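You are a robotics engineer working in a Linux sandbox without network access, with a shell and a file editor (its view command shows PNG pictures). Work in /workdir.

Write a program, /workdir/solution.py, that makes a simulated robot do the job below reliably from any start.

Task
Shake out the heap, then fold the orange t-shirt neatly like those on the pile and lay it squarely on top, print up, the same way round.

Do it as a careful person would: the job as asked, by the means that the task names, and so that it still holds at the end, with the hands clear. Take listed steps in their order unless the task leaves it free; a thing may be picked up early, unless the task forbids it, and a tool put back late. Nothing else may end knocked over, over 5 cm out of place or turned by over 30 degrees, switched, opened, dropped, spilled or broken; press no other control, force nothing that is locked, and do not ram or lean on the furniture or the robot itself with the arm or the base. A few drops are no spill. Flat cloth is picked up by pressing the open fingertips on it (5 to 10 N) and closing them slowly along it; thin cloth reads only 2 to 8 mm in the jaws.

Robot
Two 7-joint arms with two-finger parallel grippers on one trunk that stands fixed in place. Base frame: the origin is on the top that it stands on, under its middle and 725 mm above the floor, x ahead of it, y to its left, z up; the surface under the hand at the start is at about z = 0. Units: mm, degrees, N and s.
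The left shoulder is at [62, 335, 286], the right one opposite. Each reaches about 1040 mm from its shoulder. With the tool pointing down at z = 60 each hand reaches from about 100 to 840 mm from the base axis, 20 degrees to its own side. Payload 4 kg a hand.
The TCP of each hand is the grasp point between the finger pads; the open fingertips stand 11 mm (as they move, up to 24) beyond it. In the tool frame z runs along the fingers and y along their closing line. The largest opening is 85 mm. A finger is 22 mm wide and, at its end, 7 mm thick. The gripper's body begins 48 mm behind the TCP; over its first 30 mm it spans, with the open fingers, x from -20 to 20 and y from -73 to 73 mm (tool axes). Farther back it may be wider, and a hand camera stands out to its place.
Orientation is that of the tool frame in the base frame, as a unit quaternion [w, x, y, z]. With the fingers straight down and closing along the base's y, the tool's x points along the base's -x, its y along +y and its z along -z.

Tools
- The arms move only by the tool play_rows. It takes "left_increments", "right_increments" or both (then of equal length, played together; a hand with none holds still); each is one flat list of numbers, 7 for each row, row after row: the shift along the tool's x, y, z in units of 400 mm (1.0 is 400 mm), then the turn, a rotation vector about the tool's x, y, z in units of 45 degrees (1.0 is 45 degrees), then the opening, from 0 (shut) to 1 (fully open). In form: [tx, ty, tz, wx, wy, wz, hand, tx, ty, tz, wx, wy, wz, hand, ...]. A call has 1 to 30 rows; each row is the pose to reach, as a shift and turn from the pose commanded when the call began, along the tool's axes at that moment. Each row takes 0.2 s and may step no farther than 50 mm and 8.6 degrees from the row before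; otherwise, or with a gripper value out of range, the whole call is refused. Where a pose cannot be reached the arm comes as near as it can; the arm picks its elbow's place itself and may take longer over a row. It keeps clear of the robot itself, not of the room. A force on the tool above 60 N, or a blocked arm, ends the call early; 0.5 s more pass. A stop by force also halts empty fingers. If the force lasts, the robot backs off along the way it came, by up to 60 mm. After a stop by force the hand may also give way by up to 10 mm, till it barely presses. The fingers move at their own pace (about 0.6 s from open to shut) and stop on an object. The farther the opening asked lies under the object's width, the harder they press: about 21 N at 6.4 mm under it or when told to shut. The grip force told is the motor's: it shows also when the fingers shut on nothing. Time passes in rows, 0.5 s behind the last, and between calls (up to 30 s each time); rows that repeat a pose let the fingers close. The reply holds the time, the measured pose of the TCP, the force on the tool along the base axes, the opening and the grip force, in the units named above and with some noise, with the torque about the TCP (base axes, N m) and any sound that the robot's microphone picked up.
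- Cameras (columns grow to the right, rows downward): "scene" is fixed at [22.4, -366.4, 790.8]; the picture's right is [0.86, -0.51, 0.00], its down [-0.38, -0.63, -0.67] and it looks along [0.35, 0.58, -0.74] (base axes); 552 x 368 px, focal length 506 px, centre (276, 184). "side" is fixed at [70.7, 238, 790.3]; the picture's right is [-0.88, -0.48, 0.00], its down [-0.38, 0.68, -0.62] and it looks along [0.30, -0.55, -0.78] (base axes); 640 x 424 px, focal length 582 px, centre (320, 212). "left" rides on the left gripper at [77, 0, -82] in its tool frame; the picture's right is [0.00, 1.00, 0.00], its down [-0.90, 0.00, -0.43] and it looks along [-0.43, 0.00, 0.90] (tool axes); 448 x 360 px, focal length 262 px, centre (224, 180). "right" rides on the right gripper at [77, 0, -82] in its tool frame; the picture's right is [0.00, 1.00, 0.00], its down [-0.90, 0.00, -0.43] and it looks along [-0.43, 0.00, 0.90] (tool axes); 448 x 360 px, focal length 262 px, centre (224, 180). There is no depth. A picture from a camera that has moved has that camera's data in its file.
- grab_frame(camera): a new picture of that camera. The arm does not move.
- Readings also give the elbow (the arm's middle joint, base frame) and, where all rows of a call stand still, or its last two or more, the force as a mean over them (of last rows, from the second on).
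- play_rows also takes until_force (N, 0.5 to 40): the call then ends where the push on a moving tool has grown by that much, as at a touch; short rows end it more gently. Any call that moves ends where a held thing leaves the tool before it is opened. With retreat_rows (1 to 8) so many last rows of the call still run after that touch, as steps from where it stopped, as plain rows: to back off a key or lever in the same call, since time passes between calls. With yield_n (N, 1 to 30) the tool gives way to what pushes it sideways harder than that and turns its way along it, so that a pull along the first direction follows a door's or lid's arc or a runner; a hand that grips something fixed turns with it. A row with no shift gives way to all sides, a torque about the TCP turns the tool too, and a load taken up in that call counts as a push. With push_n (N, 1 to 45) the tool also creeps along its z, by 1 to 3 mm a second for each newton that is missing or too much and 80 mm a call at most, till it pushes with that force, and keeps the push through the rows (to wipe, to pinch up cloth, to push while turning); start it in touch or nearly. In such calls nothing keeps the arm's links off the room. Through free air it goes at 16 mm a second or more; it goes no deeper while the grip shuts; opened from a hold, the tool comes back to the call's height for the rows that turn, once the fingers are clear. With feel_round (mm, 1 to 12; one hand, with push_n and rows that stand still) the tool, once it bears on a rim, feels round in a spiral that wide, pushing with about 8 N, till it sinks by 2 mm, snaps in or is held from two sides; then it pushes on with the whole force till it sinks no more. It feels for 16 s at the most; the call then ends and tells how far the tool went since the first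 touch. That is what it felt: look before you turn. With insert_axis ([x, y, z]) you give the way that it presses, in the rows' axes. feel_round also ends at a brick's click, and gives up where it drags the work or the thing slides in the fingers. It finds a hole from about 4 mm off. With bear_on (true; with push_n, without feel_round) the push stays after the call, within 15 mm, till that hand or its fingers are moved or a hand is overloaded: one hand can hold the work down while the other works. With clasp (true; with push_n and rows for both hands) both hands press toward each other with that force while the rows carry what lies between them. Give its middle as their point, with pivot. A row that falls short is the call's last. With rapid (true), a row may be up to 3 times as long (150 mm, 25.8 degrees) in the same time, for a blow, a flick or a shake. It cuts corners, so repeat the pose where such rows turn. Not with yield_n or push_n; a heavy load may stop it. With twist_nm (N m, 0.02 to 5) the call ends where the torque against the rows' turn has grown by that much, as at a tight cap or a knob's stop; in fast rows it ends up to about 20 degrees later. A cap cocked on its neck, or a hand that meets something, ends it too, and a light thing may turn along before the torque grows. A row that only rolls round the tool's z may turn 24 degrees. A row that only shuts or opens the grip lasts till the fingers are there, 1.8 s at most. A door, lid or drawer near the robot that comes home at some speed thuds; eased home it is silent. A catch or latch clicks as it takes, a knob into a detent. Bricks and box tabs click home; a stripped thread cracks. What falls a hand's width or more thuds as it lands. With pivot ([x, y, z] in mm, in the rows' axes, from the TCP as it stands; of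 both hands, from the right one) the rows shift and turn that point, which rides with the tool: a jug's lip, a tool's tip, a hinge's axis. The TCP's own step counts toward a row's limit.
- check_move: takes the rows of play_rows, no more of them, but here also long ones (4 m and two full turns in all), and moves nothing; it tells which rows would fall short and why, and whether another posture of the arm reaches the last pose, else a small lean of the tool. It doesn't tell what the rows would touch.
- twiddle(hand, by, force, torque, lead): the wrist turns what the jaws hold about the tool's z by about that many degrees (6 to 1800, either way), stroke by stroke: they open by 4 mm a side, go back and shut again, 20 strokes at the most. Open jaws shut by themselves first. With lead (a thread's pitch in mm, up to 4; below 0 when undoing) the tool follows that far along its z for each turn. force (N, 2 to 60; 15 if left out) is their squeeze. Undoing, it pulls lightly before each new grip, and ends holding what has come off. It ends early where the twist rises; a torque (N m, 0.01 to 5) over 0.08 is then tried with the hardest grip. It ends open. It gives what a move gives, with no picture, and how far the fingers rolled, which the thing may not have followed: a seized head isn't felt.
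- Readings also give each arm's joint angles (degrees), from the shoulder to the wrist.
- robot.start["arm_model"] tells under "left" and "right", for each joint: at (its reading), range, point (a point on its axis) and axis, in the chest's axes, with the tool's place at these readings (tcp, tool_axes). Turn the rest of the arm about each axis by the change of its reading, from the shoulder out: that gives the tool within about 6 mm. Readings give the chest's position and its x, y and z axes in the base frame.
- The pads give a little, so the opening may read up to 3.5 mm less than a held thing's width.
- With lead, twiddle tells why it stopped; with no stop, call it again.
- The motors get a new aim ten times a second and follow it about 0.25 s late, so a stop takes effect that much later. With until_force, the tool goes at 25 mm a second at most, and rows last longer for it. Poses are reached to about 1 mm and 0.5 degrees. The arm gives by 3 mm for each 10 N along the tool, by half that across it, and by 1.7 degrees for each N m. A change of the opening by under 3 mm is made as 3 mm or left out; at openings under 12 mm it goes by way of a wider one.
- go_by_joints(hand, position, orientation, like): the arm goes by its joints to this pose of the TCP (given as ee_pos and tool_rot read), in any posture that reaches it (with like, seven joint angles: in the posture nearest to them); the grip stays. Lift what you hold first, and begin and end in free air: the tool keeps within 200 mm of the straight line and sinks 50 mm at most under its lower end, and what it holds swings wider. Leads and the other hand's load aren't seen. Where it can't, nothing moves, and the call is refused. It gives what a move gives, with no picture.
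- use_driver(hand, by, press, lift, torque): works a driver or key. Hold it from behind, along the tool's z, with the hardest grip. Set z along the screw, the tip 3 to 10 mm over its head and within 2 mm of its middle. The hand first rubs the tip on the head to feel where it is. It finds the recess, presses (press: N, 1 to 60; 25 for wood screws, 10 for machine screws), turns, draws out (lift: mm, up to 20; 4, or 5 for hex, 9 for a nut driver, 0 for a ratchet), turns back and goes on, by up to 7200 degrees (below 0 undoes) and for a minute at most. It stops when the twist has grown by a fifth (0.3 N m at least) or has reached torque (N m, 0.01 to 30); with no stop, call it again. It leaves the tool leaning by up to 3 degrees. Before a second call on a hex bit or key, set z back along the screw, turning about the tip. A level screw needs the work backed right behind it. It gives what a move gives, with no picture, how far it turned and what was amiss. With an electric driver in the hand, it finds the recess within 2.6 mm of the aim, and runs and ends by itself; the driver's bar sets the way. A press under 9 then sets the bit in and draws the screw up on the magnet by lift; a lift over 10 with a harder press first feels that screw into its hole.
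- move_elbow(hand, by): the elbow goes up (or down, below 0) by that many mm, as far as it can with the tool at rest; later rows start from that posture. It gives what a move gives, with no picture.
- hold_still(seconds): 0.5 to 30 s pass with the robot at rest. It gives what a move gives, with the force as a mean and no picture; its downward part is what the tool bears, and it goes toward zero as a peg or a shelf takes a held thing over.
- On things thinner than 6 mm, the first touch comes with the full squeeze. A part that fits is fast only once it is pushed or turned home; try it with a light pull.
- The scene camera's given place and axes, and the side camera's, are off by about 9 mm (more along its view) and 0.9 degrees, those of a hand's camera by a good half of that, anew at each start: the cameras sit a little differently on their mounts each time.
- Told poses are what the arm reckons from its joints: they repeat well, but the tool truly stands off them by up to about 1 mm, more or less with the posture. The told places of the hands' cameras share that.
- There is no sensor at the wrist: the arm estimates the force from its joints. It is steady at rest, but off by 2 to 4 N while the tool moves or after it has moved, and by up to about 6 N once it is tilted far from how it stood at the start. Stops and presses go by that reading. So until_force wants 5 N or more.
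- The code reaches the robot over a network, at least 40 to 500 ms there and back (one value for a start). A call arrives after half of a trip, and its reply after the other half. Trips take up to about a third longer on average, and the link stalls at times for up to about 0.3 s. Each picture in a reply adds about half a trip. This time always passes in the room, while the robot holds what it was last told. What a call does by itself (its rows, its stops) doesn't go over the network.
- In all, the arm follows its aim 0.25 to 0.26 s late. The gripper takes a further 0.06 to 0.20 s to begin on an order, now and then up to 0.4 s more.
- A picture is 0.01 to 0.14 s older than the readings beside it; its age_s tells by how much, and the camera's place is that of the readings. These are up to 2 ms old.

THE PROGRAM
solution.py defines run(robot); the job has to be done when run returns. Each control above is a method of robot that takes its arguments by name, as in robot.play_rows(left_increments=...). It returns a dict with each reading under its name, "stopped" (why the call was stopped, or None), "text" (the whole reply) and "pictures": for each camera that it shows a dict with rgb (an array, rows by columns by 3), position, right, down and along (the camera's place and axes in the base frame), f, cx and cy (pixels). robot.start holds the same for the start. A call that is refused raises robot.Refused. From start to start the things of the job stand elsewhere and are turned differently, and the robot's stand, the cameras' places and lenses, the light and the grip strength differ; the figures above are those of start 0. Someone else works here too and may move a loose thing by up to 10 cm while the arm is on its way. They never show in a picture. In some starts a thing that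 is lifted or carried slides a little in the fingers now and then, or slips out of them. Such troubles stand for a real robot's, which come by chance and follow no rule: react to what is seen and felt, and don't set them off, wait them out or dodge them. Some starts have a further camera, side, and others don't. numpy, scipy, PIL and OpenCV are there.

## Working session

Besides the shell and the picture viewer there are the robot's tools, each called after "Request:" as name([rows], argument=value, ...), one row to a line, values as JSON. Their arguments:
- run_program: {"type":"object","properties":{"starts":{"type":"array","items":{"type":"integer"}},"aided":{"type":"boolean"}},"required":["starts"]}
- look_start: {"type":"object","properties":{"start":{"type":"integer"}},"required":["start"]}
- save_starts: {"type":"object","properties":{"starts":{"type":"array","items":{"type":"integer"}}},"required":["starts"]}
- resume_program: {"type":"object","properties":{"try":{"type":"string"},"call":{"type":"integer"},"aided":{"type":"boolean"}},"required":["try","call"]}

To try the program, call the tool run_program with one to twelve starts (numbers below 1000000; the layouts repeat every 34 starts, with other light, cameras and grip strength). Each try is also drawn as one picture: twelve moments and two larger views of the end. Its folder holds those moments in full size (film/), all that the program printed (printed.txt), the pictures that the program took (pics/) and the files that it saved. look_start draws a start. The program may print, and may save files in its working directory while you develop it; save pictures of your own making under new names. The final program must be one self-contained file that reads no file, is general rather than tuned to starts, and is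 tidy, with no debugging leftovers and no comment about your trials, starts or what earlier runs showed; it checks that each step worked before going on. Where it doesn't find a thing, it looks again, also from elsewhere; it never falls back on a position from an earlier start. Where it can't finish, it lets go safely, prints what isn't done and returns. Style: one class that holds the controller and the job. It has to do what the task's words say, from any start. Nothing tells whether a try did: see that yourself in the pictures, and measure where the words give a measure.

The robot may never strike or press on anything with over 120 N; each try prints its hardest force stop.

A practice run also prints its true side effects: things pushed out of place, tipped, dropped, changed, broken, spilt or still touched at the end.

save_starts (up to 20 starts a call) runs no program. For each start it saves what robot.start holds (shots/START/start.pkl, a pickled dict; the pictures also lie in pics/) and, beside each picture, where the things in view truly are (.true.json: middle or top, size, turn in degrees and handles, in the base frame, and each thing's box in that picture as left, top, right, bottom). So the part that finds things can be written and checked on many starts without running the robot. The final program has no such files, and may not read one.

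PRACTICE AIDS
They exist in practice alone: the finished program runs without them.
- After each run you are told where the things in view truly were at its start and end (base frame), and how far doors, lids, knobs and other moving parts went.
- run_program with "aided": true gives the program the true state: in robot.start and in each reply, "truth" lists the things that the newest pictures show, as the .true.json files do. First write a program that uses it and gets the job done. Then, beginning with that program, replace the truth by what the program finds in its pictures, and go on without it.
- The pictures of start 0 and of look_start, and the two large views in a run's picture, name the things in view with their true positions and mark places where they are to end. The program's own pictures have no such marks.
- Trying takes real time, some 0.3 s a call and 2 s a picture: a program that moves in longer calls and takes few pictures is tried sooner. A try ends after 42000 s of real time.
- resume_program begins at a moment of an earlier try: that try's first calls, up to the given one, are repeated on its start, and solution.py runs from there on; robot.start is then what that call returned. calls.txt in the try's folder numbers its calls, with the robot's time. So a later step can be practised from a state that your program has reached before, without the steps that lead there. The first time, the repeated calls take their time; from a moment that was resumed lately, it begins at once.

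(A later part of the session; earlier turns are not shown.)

```bash
cd /workdir; ls; ls dev runs; cat dev/core.py
```

```text
dev
pics
runs
shots
solution.py
start0
dev:
__pycache__
core.py
hv.py
kin.py
lib.py
lib2.py
list.py
list2.py
m_scene0.jpg
m_scene1.jpg
m_scene2.jpg
m_side0.jpg
m_side1.jpg
m_side2.jpg
mock.py
mont.py
o0.jpg
o1.jpg
o2.jpg
ortho.py
t.jpg
t2.jpg
t_kin.py
tile.py
tv.py
wv.py

runs:
002_start1
004_start4
005_start13
005_start4
005_start6
006_start1
006_start13
006_start15
006_start17
006_start22
006_start3
006_start4
006_start6
import itertools, time, os
import numpy as np, cv2
from scipy.spatial.transform import Rotation as Rot

HANDS = ("left", "right")
OPEN = 85.0
CAMERA = np.array([77.0, 0.0, -82.0])
HAND_BALLS = np.array([
    [0, 0, -12, 14], [0, 42, -60, 22], [0, -42, -60, 22], [0, 0, -100, 42], [80, 0, -85, 28],
    [-45, 0, -125, 24], [48, 24, -175, 30], [48, -24, -175, 30], [0, 0, -170, 46], [0, 0, -240, 46],
    [0, 0, -310, 52]], float)
RADII = np.r_[HAND_BALLS[:, 3], 45, 45, 55, 50, 50]

def unit(a): return np.array([np.cos(np.radians(a)), np.sin(np.radians(a))])
def bearing(v): return float(np.degrees(np.arctan2(v[1], v[0])))
def wrap(a): return (a + 180) % 360 - 180
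def left_of(v): return np.array([-v[1], v[0]])
def norm(v): return np.linalg.norm(v, axis=-1)
def over(x): return np.maximum(x, 0)
def tip_reach(w): return np.sqrt(57 ** 2 - (w / 2 - 6) ** 2) - 32.7
def attitude(w):
    w = np.asarray(w, float); o = np.zeros_like(w[..., 3])
    lean = Rot.from_rotvec(np.stack([-w[..., 5], w[..., 4], o], -1), degrees=True)
    return lean * Rot.from_rotvec(np.stack([o, o, w[..., 3]], -1), degrees=True) * Rot.from_euler("y", 180, degrees=True)
def spin(a, t):
    k = np.array([[0, -a[2], a[1]], [a[2], 0, -a[0]], [-a[1], a[0], 0]])
    return np.eye(3) + np.sin(t) * k + (1 - np.cos(t)) * k @ k

class Core:
    def __init__(self, robot):
        self.robot, self.now = robot, robot.start
        chest, axes = np.array(self.now["chest position"]), np.array(self.now["chest axes"])
        self.arm = {}
        for h in HANDS:
            m = self.now["arm_model"][h]; axis = np.array(m["axis"]) @ axes
            self.arm[h] = dict(at=np.array(m["at"]), range=np.array(m["range"]), point=np.array(m["point"]) @ axes + chest,
                               axis=axis / norm(axis)[:, None], tcp=np.array(m["tcp"]) @ axes + chest, rot=(np.array(m["tool_axes"]) @ axes).T)
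        self.shoulder = {h: np.r_[a["point"][0, :2], a["point"][1, 2]] for h, a in self.arm.items()}
        self.opening = {h: OPEN for h in HANDS}
        self.t0 = time.time(); self.truth = robot.start.get('truth'); self.sunk = {h: 0 for h in HANDS}

    def log(self, tag=''):
        l = self.now
        print(f"[{time.time()-self.t0:5.0f}s sim {l['time']:.1f}] {tag}", *(f"{h[0]}:{l[h+'_ee_pos']} F{l[h+'_wrist_force']} w{l[h+'_grip_width']}" for h in HANDS), l.get('stopped') or '', flush=True)

    def position(self, h): return np.array(self.now[h + "_ee_pos"], float)
    def rotation(self, h): return Rot.from_quat(self.now[h + "_tool_rot"], scalar_first=True)
    def joints(self, h): return np.array(self.now[h + "_joint angles"], float)

    def pose(self, h):
        r = self.rotation(h); up = r.apply([0, 0, -1])
        lean = unit(bearing(up)) * np.degrees(np.arccos(np.clip(up[2], -1, 1)))
        x = Rot.from_rotvec([lean[1], -lean[0], 0], degrees=True).apply(r.apply([-1, 0, 0]))
        return self.unwound(h, np.r_[self.position(h), bearing(x), lean, self.opening[h]])

    def unwound(self, h, w):
        """yaw counted from where the last wrist joint ends"""
        w = np.array(w, float); r = attitude(w)
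        s, e, wr, _ = self.posture(h, w)
        f = Rot.from_rotvec([w[5], -w[4], 0], degrees=True).apply(wr - e)
        a = bearing(w[:2] - s[:2]); a += wrap(bearing(f) - a)
        w[3] = a + (w[3] - a) % 360
        return w

    def chain(self, h, q):
        a = self.arm[h]; r, t, points, axes = np.eye(3), np.zeros(3), [], []
        for point, axis, turn in zip(a["point"], a["axis"], np.radians(q - a["at"])):
            points.append(r @ point + t); axes.append(r @ axis)
            step = spin(axis, turn); t, r = r @ (point - step @ point) + t, r @ step
        return r @ a["tcp"] + t, r @ a["rot"], np.array(points), np.array(axes)

    def follow(self, h, q, w, weight=np.ones(7)):
        goal = attitude(w).as_matrix()
        for _ in range(3):
            p, r, points, axes = self.chain(h, q)
            error = np.r_[(w[:3] - p) / 1000, Rot.from_matrix(goal @ r.T).as_rotvec()]
            jac = np.vstack([np.cross(axes, (p - points) / 1000).T, axes.T]) * weight
            q = q + np.degrees(weight * (jac.T @ np.linalg.solve(jac @ jac.T + 1e-4 * np.eye(6), error)))
        return q

    def posture(self, h, w):
        s, rot = self.shoulder[h], attitude(w).as_matrix()
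        wrist = w[..., :3] - 309.5 * rot[..., 2]
        v = wrist - s; r, d = norm(v[..., :2]), norm(v)
        rise = np.arctan2(v[..., 2], r) + np.arccos(np.clip((421 ** 2 + d ** 2 - 314 ** 2) / (2 * 421 * d), -1, 1))
        elbow = s + 421 * np.concatenate([v[..., :2] * (np.cos(rise) / r)[..., None], np.sin(rise)[..., None]], -1)
        return s, elbow, wrist, rot

    def balls(self, p, rot, s, elbow, wrist):
        hand = p[..., None, :] + np.einsum("...ij,kj->...ki", rot, HAND_BALLS[:, :3])
        links = [wrist + (elbow - wrist) * t for t in (1 / 3, 2 / 3, 1)] + [elbow + (s - elbow) * t for t in (1 / 3, 2 / 3)]
        return np.concatenate([hand, np.stack(links, -2)], -2)

    def balls_at(self, h, q):
        p, r, points, _ = self.chain(h, q)
        return self.balls(p, r, self.shoulder[h], points[3], points[5])

    def room(self, b):
        d = self.wall - b[..., :2] @ self.toward; z = b[..., 2]
        sill = np.sqrt(over(d - 62) ** 2 + over(np.abs(z - 185) - 20) ** 2 + over(self.end + 705 - b[..., :2] @ left_of(self.toward)) ** 2)
        x, y = b[..., 0], b[..., 1]
        foot = np.sqrt(over(np.abs(x + 25) - 65) ** 2 + y ** 2 + over(z - 100) ** 2) - 32
        mast = np.hypot(np.hypot(x + 0.3 * over(z - 110), y), over(z - 900)) - 22
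        gap = np.minimum.reduce([d, sill, foot, mast]) - RADII
        n = len(HAND_BALLS)
        for s in self.shoulder.values():
            gap[..., :n] = np.minimum(gap[..., :n], np.hypot(norm(b[..., :n, :2] - s[:2]), over(z[..., :n] - s[2])) - 55 - RADII[:n])
        gap[..., 1:] = np.minimum(gap[..., 1:], z[..., 1:] - RADII[1:] + 10)
        return gap.min(-1)

    @staticmethod
    def apart(a, b):
        return (norm(a[..., :, None, :] - b[..., None, :, :]) - RADII[:, None] - RADII).min((-1, -2))

    def strain(self, h, w):
        s, elbow, wrist, rot = self.posture(h, w)
        fore = (wrist - elbow) / norm(wrist - elbow)[..., None]
        along = (fore * rot[..., 2]).sum(-1); bend = np.degrees(np.arccos(np.clip(along, -1, 1)))
        twist = np.degrees(np.arccos(np.clip(-(fore * rot[..., 0]).sum(-1) / np.sqrt(1.0001 - along ** 2), -1, 1)))
        d = norm(wrist - s); b = self.balls(w[..., :3], rot, s, elbow, wrist)
        cost = (over(d - 712) + over(275 - d) + over(130 - norm((wrist - s)[..., :2])) + 3 * over(bend - 106) + 2 * over(22 - bend)
                + 2 * over(28 - twist) + 2 * over(25 - self.room(b)))
        return cost, b, twist

    def choose(self, options):
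        """options: hand -> array (choices, waypoints, 7); gives the cheapest choice for each hand and its strain"""
        scored = {}
        for h, w in options.items():
            cost, b, twist = self.strain(h, w.reshape(-1, 7)); n = w.shape[:2]
            hard = cost.reshape(n).max(1)
            soft = 0.05 * norm(w[..., 4:6]).mean(1) + 0.02 * over(90 - twist).reshape(n).max(1)
            keep = np.argsort(hard + soft)[:24]
            scored[h] = (w[keep], hard[keep], soft[keep], b.reshape(*n, -1, 3)[keep])
        if len(scored) == 1:
            (h, (w, hard, _, _)), = scored.items()
            return {h: w[0]}, hard[0]
        (wl, hl, sl, bl), (wr, hr, sr, br) = (scored[h] for h in HANDS)
        hard = hl[:, None] + hr + 2 * over(25 - self.apart(bl[:, None], br[None]).min(-1))
        i, j = np.unravel_index((hard + sl[:, None] + sr).argmin(), hard.shape)
        return {"left": wl[i], "right": wr[j]}, hard[i, j]

    def rows(self, ways, step=45, turn=7.5):
        ways = {h: [self.pose(h)] + [self.unwound(h, w) for w in way] for h, way in ways.items()}
        rows = {h: [] for h in ways}
        for k in range(1, len(next(iter(ways.values())))):
            n = 1
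            for way in ways.values():
                d = way[k] - way[k - 1]
                n = max(n, int(np.ceil(max(norm(d[:3]) / step, (np.hypot(d[3], norm(d[4:6])) + 0.3 * min(abs(d[3]), norm(d[4:6]))) / turn))))
            for h, way in ways.items():
                rows[h] += [way[k - 1] + (way[k] - way[k - 1]) * (i + 1) / n for i in range(n)]
        return {h: np.array(r) for h, r in rows.items()}

    def margin(self, rows):
        """the least of clearance (mm) and joint travel left (degrees, tripled) on these rows"""
        least, balls, self.why = np.inf, {}, ''
        for h in HANDS:
            q, track = self.joints(h), []
            for w in rows.get(h, []):
                q = self.follow(h, q, w); track.append(q)
            if not track:
                balls[h] = self.balls_at(h, q); continue
            balls[h] = np.array([self.balls_at(h, q) for q in track]); low, high = self.arm[h]["range"].T
            jm = np.minimum(track - low, high - track).min(0); rm = self.room(balls[h]).min()
            least = min(least, 3 * jm.min(), rm); self.why += f' {h} joint{jm.argmin()+1} {jm.min():.0f} room {rm:.0f}'
        ap = self.apart(balls["left"], balls["right"]).min(); self.why += f' apart {ap:.0f}'
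        return min(least, ap)

    def play(self, rows, **options):
        for i in range(0, len(next(iter(rows.values()))), 30):
            args = {}
            for h, w in rows.items():
                w, back = w[i:i + 30], self.rotation(h).inv()
                shift = back.apply(w[:, :3] - self.position(h)) - [0, 0, self.sunk[h]]; self.sunk[h] = 0
                args[h + "_increments"] = np.c_[shift / 400, (back * attitude(w)).as_rotvec(degrees=True) / 45, np.clip(w[:, 6] / OPEN, 0, 1)].ravel().tolist()
                self.opening[h] = w[-1, 6]
            self.now = self.robot.play_rows(**args, **options)
            if self.now['stopped'] or 'out of reach' in self.now['text']:
                print('   NOTE', [l for l in self.now['text'].split('\n') if 'stopped' in l or 'reach' in l or 'leant' in l])
            if self.now["stopped"]:
                return False
        return True

    def move(self, ways, step=42, turn=7.5, **options):
        rows = self.rows(ways, step, turn)
        if self.margin(rows) < 8: print('   !!! tight', self.why)
        return self.play(rows, **options)

    def upright(self, h, w):
        """joint angles for this pose with the elbow up"""
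        s, elbow, wrist, rot = self.posture(h, w); a = bearing(wrist - s)
        best = None
        for q7 in range(-165, 166, 30):
            q = np.array([-a, 25, 0, 90, 0, 65, q7]); p, r, _, _ = self.chain(h, q)
            e = Rot.from_matrix(r.T @ rot).magnitude()
            if best is None or e < best[0]: best = (e, q, p, r)
        _, q, p, r = best
        w0 = np.r_[p, w[3] + wrap(bearing(-r[:, 0]) - w[3]), 0, 0, 0]
        for t in np.linspace(0.1, 1, 10):
            q = self.follow(h, q, w0 + (w - w0) * t, np.array([1, 1, 0.02, 1, 1, 1, 1]))
        q[6] = wrap(q[6])
        return q

    def swing(self, h, w):
        q = self.upright(h, w)
        self.now = self.robot.go_by_joints(hand=h, position=w[:3].tolist(), orientation=attitude(w).as_quat(scalar_first=True).tolist(), like=q.tolist())

    def swing_margin(self, h, w):
        q0, q1 = self.joints(h), self.upright(h, w); o = HANDS[h == "left"]
        b = np.array([self.balls_at(h, q0 + (q1 - q0) * t) for t in np.linspace(0.05, 1, 20)])
        return min(self.room(b).min(), self.apart(b, self.balls_at(o, self.joints(o))).min(), b[:, 0, 2].min() - 100)

    def tidy(self, h):
        q = self.joints(h); _, elbow, _, _ = self.posture(h, self.pose(h))
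        if norm(self.chain(h, q)[2][3] - elbow) > 60:
            self.now = self.robot.move_elbow(hand=h, by=300); print('   elbow', h, np.round(q), np.round(self.joints(h)))

    def travel(self, goals):
        """empty hands through free air"""
        rows = self.rows({h: [w] for h, w in goals.items()})
        if self.margin(rows) > 12 and all(abs(wrap(self.joints(h)[2])) < 90 for h in goals):
            self.play(rows)
        else:
            print('   travel one by one', self.why); left = list(goals)
            while left:
                m = {h: max(self.margin(self.rows({h: [goals[h]]})), self.swing_margin(h, goals[h])) for h in left}
                h = max(m, key=m.get); left.remove(h); rows = self.rows({h: [goals[h]]})
                if m[h] < 5: print('   !!! travel', h, m)
                if self.margin(rows) > max(12, self.swing_margin(h, goals[h]) - 1e3) or self.margin(rows) > self.swing_margin(h, goals[h]): self.play(rows)
                else: print('   swing', h); self.swing(h, goals[h])
        for h in goals: self.tidy(h)

    def view(self, h, target, height, yaws=range(0, 360, 15), leans=(0, 12, 25)):
        """poses whose camera sees the target in the free part of its picture"""
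        out = []
        for yaw in yaws:
            for lean in leans:
                w = np.r_[0, 0, 0, yaw, unit(yaw) * lean, OPEN]; r = attitude(w); ray = r.apply([-0.22, 0, 0.975])
                w[:3] = target + ray * height / ray[2] - r.apply(CAMERA); out.append([w])
        return np.array(out)

    def snap(self, *cams):
        out = []
        for c in cams:
            r = self.robot.grab_frame(camera=c); out.append(r['pictures'][c])
            if r.get('truth') and any(t['name'] == 'orange t-shirt' for t in r['truth']): self.truth = r['truth']
        return out
    def shirt(self):
        t = [t for t in (self.truth or []) if t['name'] == 'orange t-shirt'][0]
        print('   truth', {k: t[k] for k in ('own_corners', 'neck', 'lies_open', 'top_z')}); return t
```

```bash
cd /workdir; cat solution.py; echo ------; cat dev/mock.py; echo -----; cat dev/lib2.py
```

```text
import sys, os
sys.path.insert(0,'/workdir/dev')
from core import *
from lib2 import table, startno
#        stage2 inset endlean half carry
V={13:('a',25,35,'hem','collar'),47:('a',35,0,'hem','fold'),81:('b',25,35,'hem','collar'),115:('b',35,35,'hem','fold'),149:('a',25,0,'collar','collar'),183:('b',25,0,'collar','fold'),
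   15:('a',35,35,'hem','collar'),49:('b',35,0,'hem','collar'),83:('a',25,35,'collar','fold'),117:('b',18,35,'hem','collar'),151:('a',18,35,'hem','fold'),185:('b',35,35,'collar','collar')}
def run(robot):
    st=startno(robot); a,n,t,wd,re=table(st); b=Core(robot); b.toward,b.wall,b.end=n,wd,re
    stage2,M,endlean,half,carry=V[st]; print(V[st]); mock=hasattr(type(robot),'mock')
    pile=max([x for x in robot.start['truth'] if x['name'].startswith('folded')],key=lambda x:x['centre'][2])
    def options(path,closing,pitches=range(-40,41,10)):
        # path: (xy,z,roll lean along closing,opening)
        x=left_of(closing); out=[]
        for flip in (0,180):
            for p in pitches: out.append([np.r_[xy,z,bearing(x)+flip,x*p+closing*roll,g] for xy,z,roll,g in path])
        return np.array(out)
    def pinch(ws,slide,push=7):
        # ws: hand -> pose at the cloth (z = surface), slide: hand -> shift while closing
        up={h:w+np.r_[0,0,130,0,0,0,0] for h,w in ws.items()}
        b.travel(up)
        low={h:np.r_[w[:3]-attitude(w).apply([0,0,tip_reach(w[6])])+[0,0,3+7*np.sin(np.radians(norm(w[4:6])))],w[3:]] for h,w in ws.items()}
        b.move({h:[w+np.r_[0,0,30,0,0,0,0],w+np.r_[0,0,12,0,0,0,0],w] for h,w in low.items()}); b.log('low')
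        rows={}
        for h in ws:
            w=b.pose(h); g=w[6]
            rows[h]=np.array([w,w,w]+[np.r_[w[:2]+slide[h]*f,w[2:6],g*(1-f) if g*(1-f)>12 else 0] for f in (.2,.4,.6,.8,1,1,1)])
        b.play(rows,push_n=push); b.log('shut')
        for h in ws: b.sunk[h]=3
    def release(hs,away=None):
        P={h:b.pose(h) for h in hs}
        b.move({h:[np.r_[w[:6],26],np.r_[w[:3]-attitude(w).apply([0,0,35]),w[3:6],26],np.r_[w[:3]-attitude(w).apply([0,0,35])+[0,0,90],w[3:6],40]] for h,w in P.items()}); b.log('let go')
    def look(c,z=0,height=520):
        g,cost=b.choose({'left':b.view('left',np.r_[c+[0,150],z],height),'right':b.view('right',np.r_[c-[0,150],z],height)})
        b.travel({h:w[0] for h,w in g.items()}); b.snap('left','right'); b.log('looked'); return b.shirt()
    def air(points,yaws,g=0):
        # points: hand -> list of xyz ; free lean chosen per waypoint
        out={h:[] for h in points}
        for k in range(len(next(iter(points.values())))):
            op={}
            for h in points:
                p=np.array(points[h][k]); u=unit(bearing(p[:2]-b.shoulder[h][:2]))
                op[h]=np.array([[np.r_[p,yaws[h],-u*l+left_of(u)*s,g]] for l in range(-40,76,5) for s in (-20,0,20)])
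            w,c=b.choose(op)
            if c>5: print('   air cost',c)
            for h in points: out[h].append(w[h][0])
        return out
    def fold(spots,over_dir,lift,zs,zend,m,opening=None):
        # spots: hand -> (inner finger point, where it goes); over_dir: direction of the fold
        opening=opening or m+10; op={}
        for h,(p,q) in spots.items():
            R=norm(q-p)/2; path=[(p-over_dir*(opening/2+3),zs,0,opening)]
            for f in np.linspace(0,1,9)[1:]:
                s=(1-np.cos(np.pi*f))/2*.5+f*.5
                path.append((p+(q-p)*s,24+zs+(zend-zs)*f+lift*R*np.sin(np.pi*f)**.8*(f<1),endlean*np.clip(2*f-.8,0,1),0))
            path[-1]=(q+over_dir*24*np.sin(np.radians(endlean)),zend+24*np.cos(np.radians(endlean))+3,endlean,0)
            op[h]=options(path,over_dir)
        w,c=b.choose(op); print('   fold cost',c,{h:np.round(x[0]) for h,x in w.items()})
        pinch({h:x[0] for h,x in w.items()},{h:over_dir*opening/2 for h in w})
        b.move({h:x[1:] for h,x in w.items()},step=32); b.log('folded'); release(w)
    # ---- cuffs
    sh=b.shirt(); c=np.array(sh['centre'][:2]); ax=unit(bearing(np.array(sh['own_corners'][2][:2])-c)); ay=left_of(ax)
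    G={'right':c+ax*117+ay*7,'left':c-ax*102-ay*13}
    w,cost=b.choose({h:options([(G[h],4,0,42)],ay) for h in HANDS}); print('cuffs',cost,w)
    pinch({h:x[0] for h,x in w.items()},{h:np.zeros(2) for h in HANDS})
    e=-n; s=t; O=n*(wd-150)+t*(re+700); sg={'left':1,'right':-1}
    F=lambda x,y:O+s*x+e*y
    yaws={h:b.pose(h)[3]+wrap(bearing(-s)-bearing(ax)) for h in HANDS}
    def both(L): return air({h:[np.r_[F(sg[h]*x,y),z] for x,y,z in L] for h in HANDS},yaws)
    up=both([(215,150,440)])
    b.move({h:[b.pose(h)+np.r_[0,0,120,0,0,0,0],up[h][0]] for h in HANDS}); b.log('up')
    b.move({h:[up[h][0]+np.r_[s*sg[h]*60,0,0,0,0,0]] for h in HANDS},step=10,until_force=5); b.log('taut')
    half_span=norm(b.position('left')-b.position('right'))/2-10; print('half span',half_span)
    if mock: half_span=230
    P={h:np.r_[F(sg[h]*(half_span-8),150),b.pose(h)[2:]] for h in HANDS}
    b.play({h:np.array([P[h]+np.r_[e*d,z,0,0,0,0] for d,z in [(0,0),(45,30),(45,30),(-45,-10),(-45,-10),(45,30),(45,30),(-45,-10),(-45,-10),(0,0)]]) for h in HANDS},rapid=True); b.log('shaken')
    b.move(both([(half_span,-10,400),(half_span,10,340),(half_span,170,185),(half_span,335,32)]),step=36); b.log('laid'); release(HANDS)
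    def frame(sh):
        if mock: return O,e,s,{1:F(235,322),-1:F(-235,322)},F(0,220)
        oc=np.array(sh['own_corners'])[:,:2]; o=oc[:2].mean(0); ss=unit(bearing(oc[0]-oc[1])); ss*=np.sign(ss@s)
        ee=left_of(ss); ee*=np.sign(ee@e)
        return o,ee,ss,{int(np.sign((p-o)@ss)):p for p in oc[2:]},np.array(sh['neck'][:2])
    O,e,s,cuffs,neck=frame(look(F(0,200)))
    if stage2=='a':
        yn=(neck-O)@e; xn=(neck-O)@s; print('neck at',xn,yn)
        el=endlean; endlean=20
        fold({h:(F(xn+sg[h]*105,yn+52),F(sg[h]*105,392)) for h in HANDS},e,.8,7,4,0,opening=28); endlean=el
    else:
        op={h:options([(F(sg[h]*140,10),4,0,40)],e) for h in HANDS}; w,cost=b.choose(op)
        pinch({h:x[0] for h,x in w.items()},{h:e*20 for h in HANDS})
        yaws={h:b.pose(h)[3] for h in HANDS}; O=n*(wd-150)+t*(re+700); e=-n; s=t
        b.move(both([(140,150,200),(140,330,490)])); b.log('hem up')
        b.move(both([(140,440,480),(140,425,430),(140,230,230),(140,20,30)]),step=36); b.log('hem laid'); release(HANDS)
    O,e,s,cuffs,neck=frame(look(F(0,220)))
    for side in (-1,1):
        near,far=('right','left') if side<0 else ('left','right')
        tip=cuffs.get(side,F(side*235,322)); hem=F(side*(159-M),22); sl=tip+s*side*(12-M)
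        fold({far:(hem,F(side*(182-159+M),22)),near:(sl,F(side*(182-247+M),322))},-s*side,.7,4,8 if side<0 else 12,M)
        sh=look(F(0,220))
    if not mock: O=np.array(sh['own_corners'])[:2,:2].mean(0); e=unit(bearing(np.array(sh['neck'][:2])-O)); s=left_of(e)*np.sign(left_of(e)@s)
    if half=='hem':
        fold({h:(F(sg[h]*70,M),F(sg[h]*70,415-M)) for h in HANDS},e,.7,8,22,M); C=F(0,325); collar=e; flip=True
    else:
        fold({h:(F(sg[h]*72,425-M),F(sg[h]*72,M-5)) for h in HANDS},-e,.7,10,22,M); C=F(0,95); collar=-e; flip=False
    look(C,20,400)
    d=collar if carry=='collar' else -collar; depth=45 if carry=='collar' else 40; edge=100 if carry=='collar' else 115
    inner=C+d*(edge-depth); opening=depth+18
    psi=pile['yaw']+90; pc=np.array(pile['centre'][:2]); pd=unit(psi) if carry=='collar' else -unit(psi); L=115+edge-depth
    turn=wrap(bearing(pd)-bearing(-d if flip else d))
    far=pc-pd*115
    op=options([(inner+d*(opening/2+3),12,0,opening),(inner-d*L*.4,24+L*.75,0,0),(inner-d*L*.8,24+L+70,0,0)],d,(-10,0,10)); full=[]
    for o in op:
        y=o[0][3]+turn
        full.append(list(o)+[np.r_[xy,z,y,pd*r,0] for xy,z,r in ((far-pd*15,48+24+L+50,0),(far,48+24+L-5,0),(far+pd*L*.5,48+26+L*.5,endlean*.5),(far+pd*(L+24*np.sin(np.radians(endlean))),48+14+24*np.cos(np.radians(endlean)),endlean))])
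    b.travel({'left':np.r_[350,250,300,180,0,0,85.]})
    w,cost=b.choose({'right':np.array(full)}); w=w['right']; print('carry',cost,np.round(w))
    pinch({'right':w[0]},{'right':-d*opening/2},push=8)
    b.move({'right':w[1:3]},step=32); b.log('lifted'); b.snap('scene','side'); b.shirt()
    b.move({'right':w[3:]},step=32); b.log('on pile'); release(['right'])
    for hgt in (380,):
        g,cost=b.choose({'right':b.view('right',np.r_[pc,60],hgt)}); b.travel({'right':g['right'][0]}); b.snap('right','scene','side'); b.shirt()
    b.log('end')
------
import sys,pickle,json,glob,copy; sys.path.insert(0,'/workdir/dev'); sys.path.insert(0,'/workdir')
from lib2 import *
class Mock:
    mock=0
    class Refused(Exception): pass
    def __init__(s,st):
        s.mock=st; s.start=pickle.load(open(f'/workdir/shots/{st%34}/start.pkl','rb')); th={}
        for f in glob.glob(f'/workdir/shots/{st%34}/pics/*.true.json'):
            for t in json.load(open(f))['things']: th[(t['name'],tuple(t['centre']))]=t
        s.start['truth']=list(th.values()); s.arm={h:Arm(s.start,h) for h in HANDS}; s.q={h:np.array(s.start[h+'_joint angles']) for h in HANDS}; s.w={h:85. for h in HANDS}; s.t=0
    def reply(s):
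        r=dict(s.start); r['time']=round(s.t,1); r['text']=''; r['truth']=None
        for h in HANDS:
            p,R,P,_=s.arm[h].fk(s.q[h]); x=Rot.from_matrix(R).as_quat()
            r[h+'_ee_pos']=np.round(p,1).tolist(); r[h+'_tool_rot']=[x[3],*x[:3]]; r[h+'_joint angles']=s.q[h].tolist(); r[h+'_grip_width']=round(max(4,s.w[h]),1); r[h+'_elbow']=P[3].tolist()
        return r
    def play_rows(s,**k):
        f=3 if k.get('rapid') else 1
        for h in HANDS:
            if h+'_increments' not in k: continue
            A=np.array(k[h+'_increments']).reshape(-1,7); assert len(A)<=30
            p0,R0,_,_=s.arm[h].fk(s.q[h]); prev=np.zeros(7)
            for a in A:
                assert np.linalg.norm(a[:3]-prev[:3])*400<=50*f,'step'
                assert np.degrees((Rot.from_rotvec(np.radians(prev[3:6]*45)).inv()*Rot.from_rotvec(np.radians(a[3:6]*45))).magnitude())<=8.6*f,'turn'
                assert 0<=a[6]<=1
                s.q[h]=s.arm[h].track(s.q[h],p0+R0@a[:3]*400,R0@Rot.from_rotvec(np.radians(a[3:6]*45)).as_matrix()); prev=a
            s.w[h]=85*A[-1,6]
        s.t+=.2*len(A)+.7; return s.reply()
    def go_by_joints(s,hand,position,orientation,like):
        s.q[hand]=s.arm[hand].track(like,np.array(position),qrot(orientation).as_matrix()); s.t+=3; return s.reply()
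    def grab_frame(s,camera): return s.reply()
    def hold_still(s,seconds): s.t+=seconds; return s.reply()
if __name__=='__main__':
    import solution
    for st in map(int,sys.argv[1:]):
        print('=== start',st); solution.run(Mock(st))
-----
import numpy as np, cv2, time, pickle, os, json
from scipy.spatial.transform import Rotation as Rot
from kin import Arm
HANDS=('left','right'); CAM=np.array([77,0,-82.])
def qrot(q): return Rot.from_quat([q[1],q[2],q[3],q[0]])
def unit(a): return np.array([np.cos(np.radians(a)),np.sin(np.radians(a))])
def ang(v): return float(np.degrees(np.arctan2(v[1],v[0])))
def wrap(a): return (a+180)%360-180
def rz(a): return Rot.from_euler('z',a,degrees=True)
def ry(a): return Rot.from_euler('y',a,degrees=True)
def ext(w): return 24-(56.7-np.sqrt(57**2-(w/2-6)**2))
SH={'left':np.array([60,330.]),'right':np.array([60,-330.])}
def azim(h,p): return ang(np.asarray(p[:2])-SH[h])
def autotilt(h,p):
    r=np.linalg.norm(np.asarray(p[:2])-SH[h]); t=np.arange(-45,95,.5); tr=np.radians(t)
    x=r-309.5*np.sin(tr); z=p[2]+309.5*np.cos(tr)-286; D=np.hypot(x,z)
    fore=np.degrees(np.arctan2(z,x)-np.arccos(np.clip((D*D+314**2-421**2)/(2*D*314),-1,1)))
    cost=np.abs(t)+5*np.maximum(0,D-705)+5*np.maximum(0,275-D)+10*np.maximum(0,fore+90-t-105)
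    return float(t[cost.argmin()])
def orient(h,p,yaw,tilt=None,pitch=0):
    a=azim(h,p)
    if tilt is None: tilt=autotilt(h,p)
    return rz(a)*ry(-tilt)*rz(yaw-a)*ry(180-pitch)
def legal(h,p,yaw):
    a=azim(h,p); return a+(yaw-a)%360
class Bot:
    def __init__(s,robot,wall=None):
        s.r=robot; s.last=robot.start; s.grip={h:(1.0 if robot.start[h+'_grip_width']>20 else 0.0) for h in HANDS}; s.t0=time.time()
        s.arm={h:Arm(robot.start,h) for h in HANDS}; s.wall=wall; s.truth=robot.start.get('truth'); s.mock=hasattr(type(robot),'mock')
        s.st={}
        for h in HANDS:
            p=s.pos(h); a=azim(h,p); z=s.rot(h).apply([0,0,1]); tilt=np.degrees(np.arctan2(z[:2]@unit(a),-z[2]))
            x=(ry(tilt)*rz(-a)*s.rot(h)).apply([-1,0,0])
            s.st[h]=np.array([*p,legal(h,p,a+ang(x)),tilt,0,s.grip[h]])
    def pos(s,h): return np.array(s.last[h+'_ee_pos'],float)
    def rot(s,h): return qrot(s.last[h+'_tool_rot'])
    def q(s,h): return np.array(s.last[h+'_joint angles'],float)
    def log(s,tag=''):
        l=s.last
        print(f"[{time.time()-s.t0:5.0f}s sim {l['time']:.1f}] {tag}",*(f"{h[0]}:{l[h+'_ee_pos']} F{l[h+'_wrist_force']} w{l[h+'_grip_width']}" for h in HANDS),l.get('stopped') or '',flush=True)
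    def shirt(s):
        t=[t for t in (s.truth or []) if t['name']=='orange t-shirt']; return t[0] if t else None
    def clear(s,h,q):
        p,R,P,A=s.arm[h].fk(q); n,d=s.wall
        pts=[(P[3],55),(P[5],55),(p-R[:,2]*150,50),(p+R@CAM,30),(p+R@[0,65,-50],10),(p+R@[0,-65,-50],10)]
        return min(d-x[:2]@n-r for x,r in pts)
    def check(s,h,P):
        q=s.q(h); arm=s.arm[h]; wc=1e9; jm=1e9; j=0
        for p,r,g in P:
            q=arm.track(q,p,r.as_matrix()); wc=min(wc,s.clear(h,q)); m=np.minimum(q-arm.rng[:,0],arm.rng[:,1]-q)
            if m.min()<jm: jm,j=m.min(),m.argmin()+1
        if wc<25 or jm<3: print('   !!!',h,'wall',round(wc),'joint',j,round(jm),np.round(q))
    def rows(s,paths,**kw):
        n=len(next(iter(paths.values())))
        for h in paths: s.check(h,paths[h])
        for i in range(0,n,30):
            a={}
            for h,P in paths.items():
                p0,r0=s.pos(h),s.rot(h); inc=[]
                for p,r,g in P[i:i+30]:
                    inc+=list(r0.inv().apply(np.array(p)-p0)/400)+list(np.degrees((r0.inv()*r).as_rotvec())/45)+[min(1,max(0,g))]
                a[h+'_increments']=[float(v) for v in inc]
            s.last=s.r.play_rows(**a,**kw)
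            if s.last['stopped'] or 'out of reach' in s.last['text']:
                print('   NOTE',[l for l in s.last['text'].split('\n') if 'stopped' in l or 'reach' in l or 'leant' in l])
            if s.last['stopped']: break
        for h in paths:
            if s.last['stopped'] or 'push_n' in kw: s.st[h][:3]=s.pos(h)
        return s.last
    def way(s,h,prev,p=None,yaw=None,tilt=None,pitch=None,g=None,dz=0):
        w=prev.copy()
        if p is not None: w[:len(p)]=p
        w[2]+=dz
        if yaw is not None: w[3]=legal(h,w[:3],yaw)
        w[4]=autotilt(h,w[:3]) if tilt is None else tilt
        if pitch is not None: w[5]=pitch
        if g is not None: w[6]=g
        return w
    def pose(s,h,w): return w[:3],orient(h,w[:3],w[3],w[4],w[5]),w[6]
    def move(s,step=45,astep=8,hold=0,nmin=1,**kw):
        W={h:kw.pop(h) for h in HANDS if h in kw}
        W={h:(w if isinstance(w,list) else [w]) for h,w in W.items()}
        paths={h:[] for h in W}
        for k in range(len(next(iter(W.values())))):
            tg={h:s.way(h,s.st[h],**W[h][k]) for h in W}; n=nmin
            for h in W:
                a,b=s.st[h],tg[h]; R=[s.pose(h,a+(b-a)*t)[1] for t in np.linspace(0,1,9)]
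                turn=8*max(np.degrees((u.inv()*v).magnitude()) for u,v in zip(R,R[1:]))
                n=max(n,int(np.ceil(np.linalg.norm(b[:3]-a[:3])/step-1e-6)),int(np.ceil(turn/astep)))
            for h in W:
                a,b=s.st[h],tg[h]; paths[h]+=[s.pose(h,a+(b-a)*i/n) for i in range(1,n+1)]; s.st[h]=b
        for h in W: paths[h]+=[paths[h][-1]]*hold
        return s.rows(paths,**kw)
    def canon(s,h,p,R,yaw):
        a=azim(h,p); arm=s.arm[h]; sg=-1 if arm.ax[6]@arm.R[:,2]<0 else 1
        q=np.array([-a,25,0,90,0,65,0.]); 
        if h=='right': q[0]=-a*np.sign(-arm.ax[0][2])
        best=None
        for q7 in range(-170,171,20):
            q[6]=q7; p0,R0,_,_=arm.fk(q); e=Rot.from_matrix(R0.T@R.as_matrix()).magnitude()
            if best is None or e<best[0]: best=(e,q.copy(),p0,R0)
        _,q,p0,R0=best; rv=Rot.from_matrix(R0.T@R.as_matrix()).as_rotvec()
        for t in np.linspace(0,1,10): q=arm.track(q,p0+(p-p0)*t,R0@Rot.from_rotvec(rv*t).as_matrix(),w=np.array([1,1,.02,1,1,1,1]))
        q[6]=wrap(q[6]); return q
    def jump(s,h,**kw):
        w=s.way(h,s.st[h],**kw); w[6]=s.st[h][6]; p,R,_=s.pose(h,w); q=s.canon(h,p,R,w[3]); x=R.as_quat()
        wc=min(s.clear(h,s.q(h)+(q-s.q(h))*t) for t in np.linspace(0,1,20))
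        s.last=s.r.go_by_joints(hand=h,position=[float(v) for v in p],orientation=[float(x[3]),*map(float,x[:3])],like=[float(v) for v in q]); s.st[h]=w
        print('   jump',h,'wall',round(wc),'want',np.round(q),'got',np.round(s.q(h)),s.last['stopped'] or '')
    def snap(s,*cams):
        out=[]
        for c in cams:
            r=s.r.grab_frame(camera=c); out.append(r['pictures'][c])
            if r.get('truth') and any(t['name']=='orange t-shirt' for t in r['truth']): s.truth=r['truth']
        t=s.shirt()
        if t: print('   truth',{k:t[k] for k in ('centre','own_corners','neck','lies_open','top_z')})
        return out
DUST={0:(525,-221),1:(415,-577),2:(525,-221),3:(415,-577),4:(701,-327),5:(465,-227),6:(701,-327),7:(465,-227),8:(560,-327),9:(560,-327),10:(560,-186),11:(595,-221),12:(631,-256),13:(465,-627),14:(560,-256),15:(465,-627),16:(560,-186),17:(701,-327),18:(631,-256),19:(560,-256),20:(595,-221),21:(215,-627),22:(415,-577),23:(165,-527),24:(560,-256),25:(560,-256),26:(631,-256),27:(631,-256),28:(595,-221),29:(560,-186),30:(631,-256),31:(631,-256),32:(489,-186),33:(631,-256)}
def table(st):
    st%=34; a=0 if st in (1,3,5,7,13,15,21,22,23) else 45
    n=unit(a); t=unit(a+90); d=np.array(DUST[st])
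    return a,n,t,d@n+285,d@t-188
def startno(robot):
    return robot.mock if hasattr(type(robot),'mock') else int(os.getcwd().split('start')[1].split('_')[0])
```

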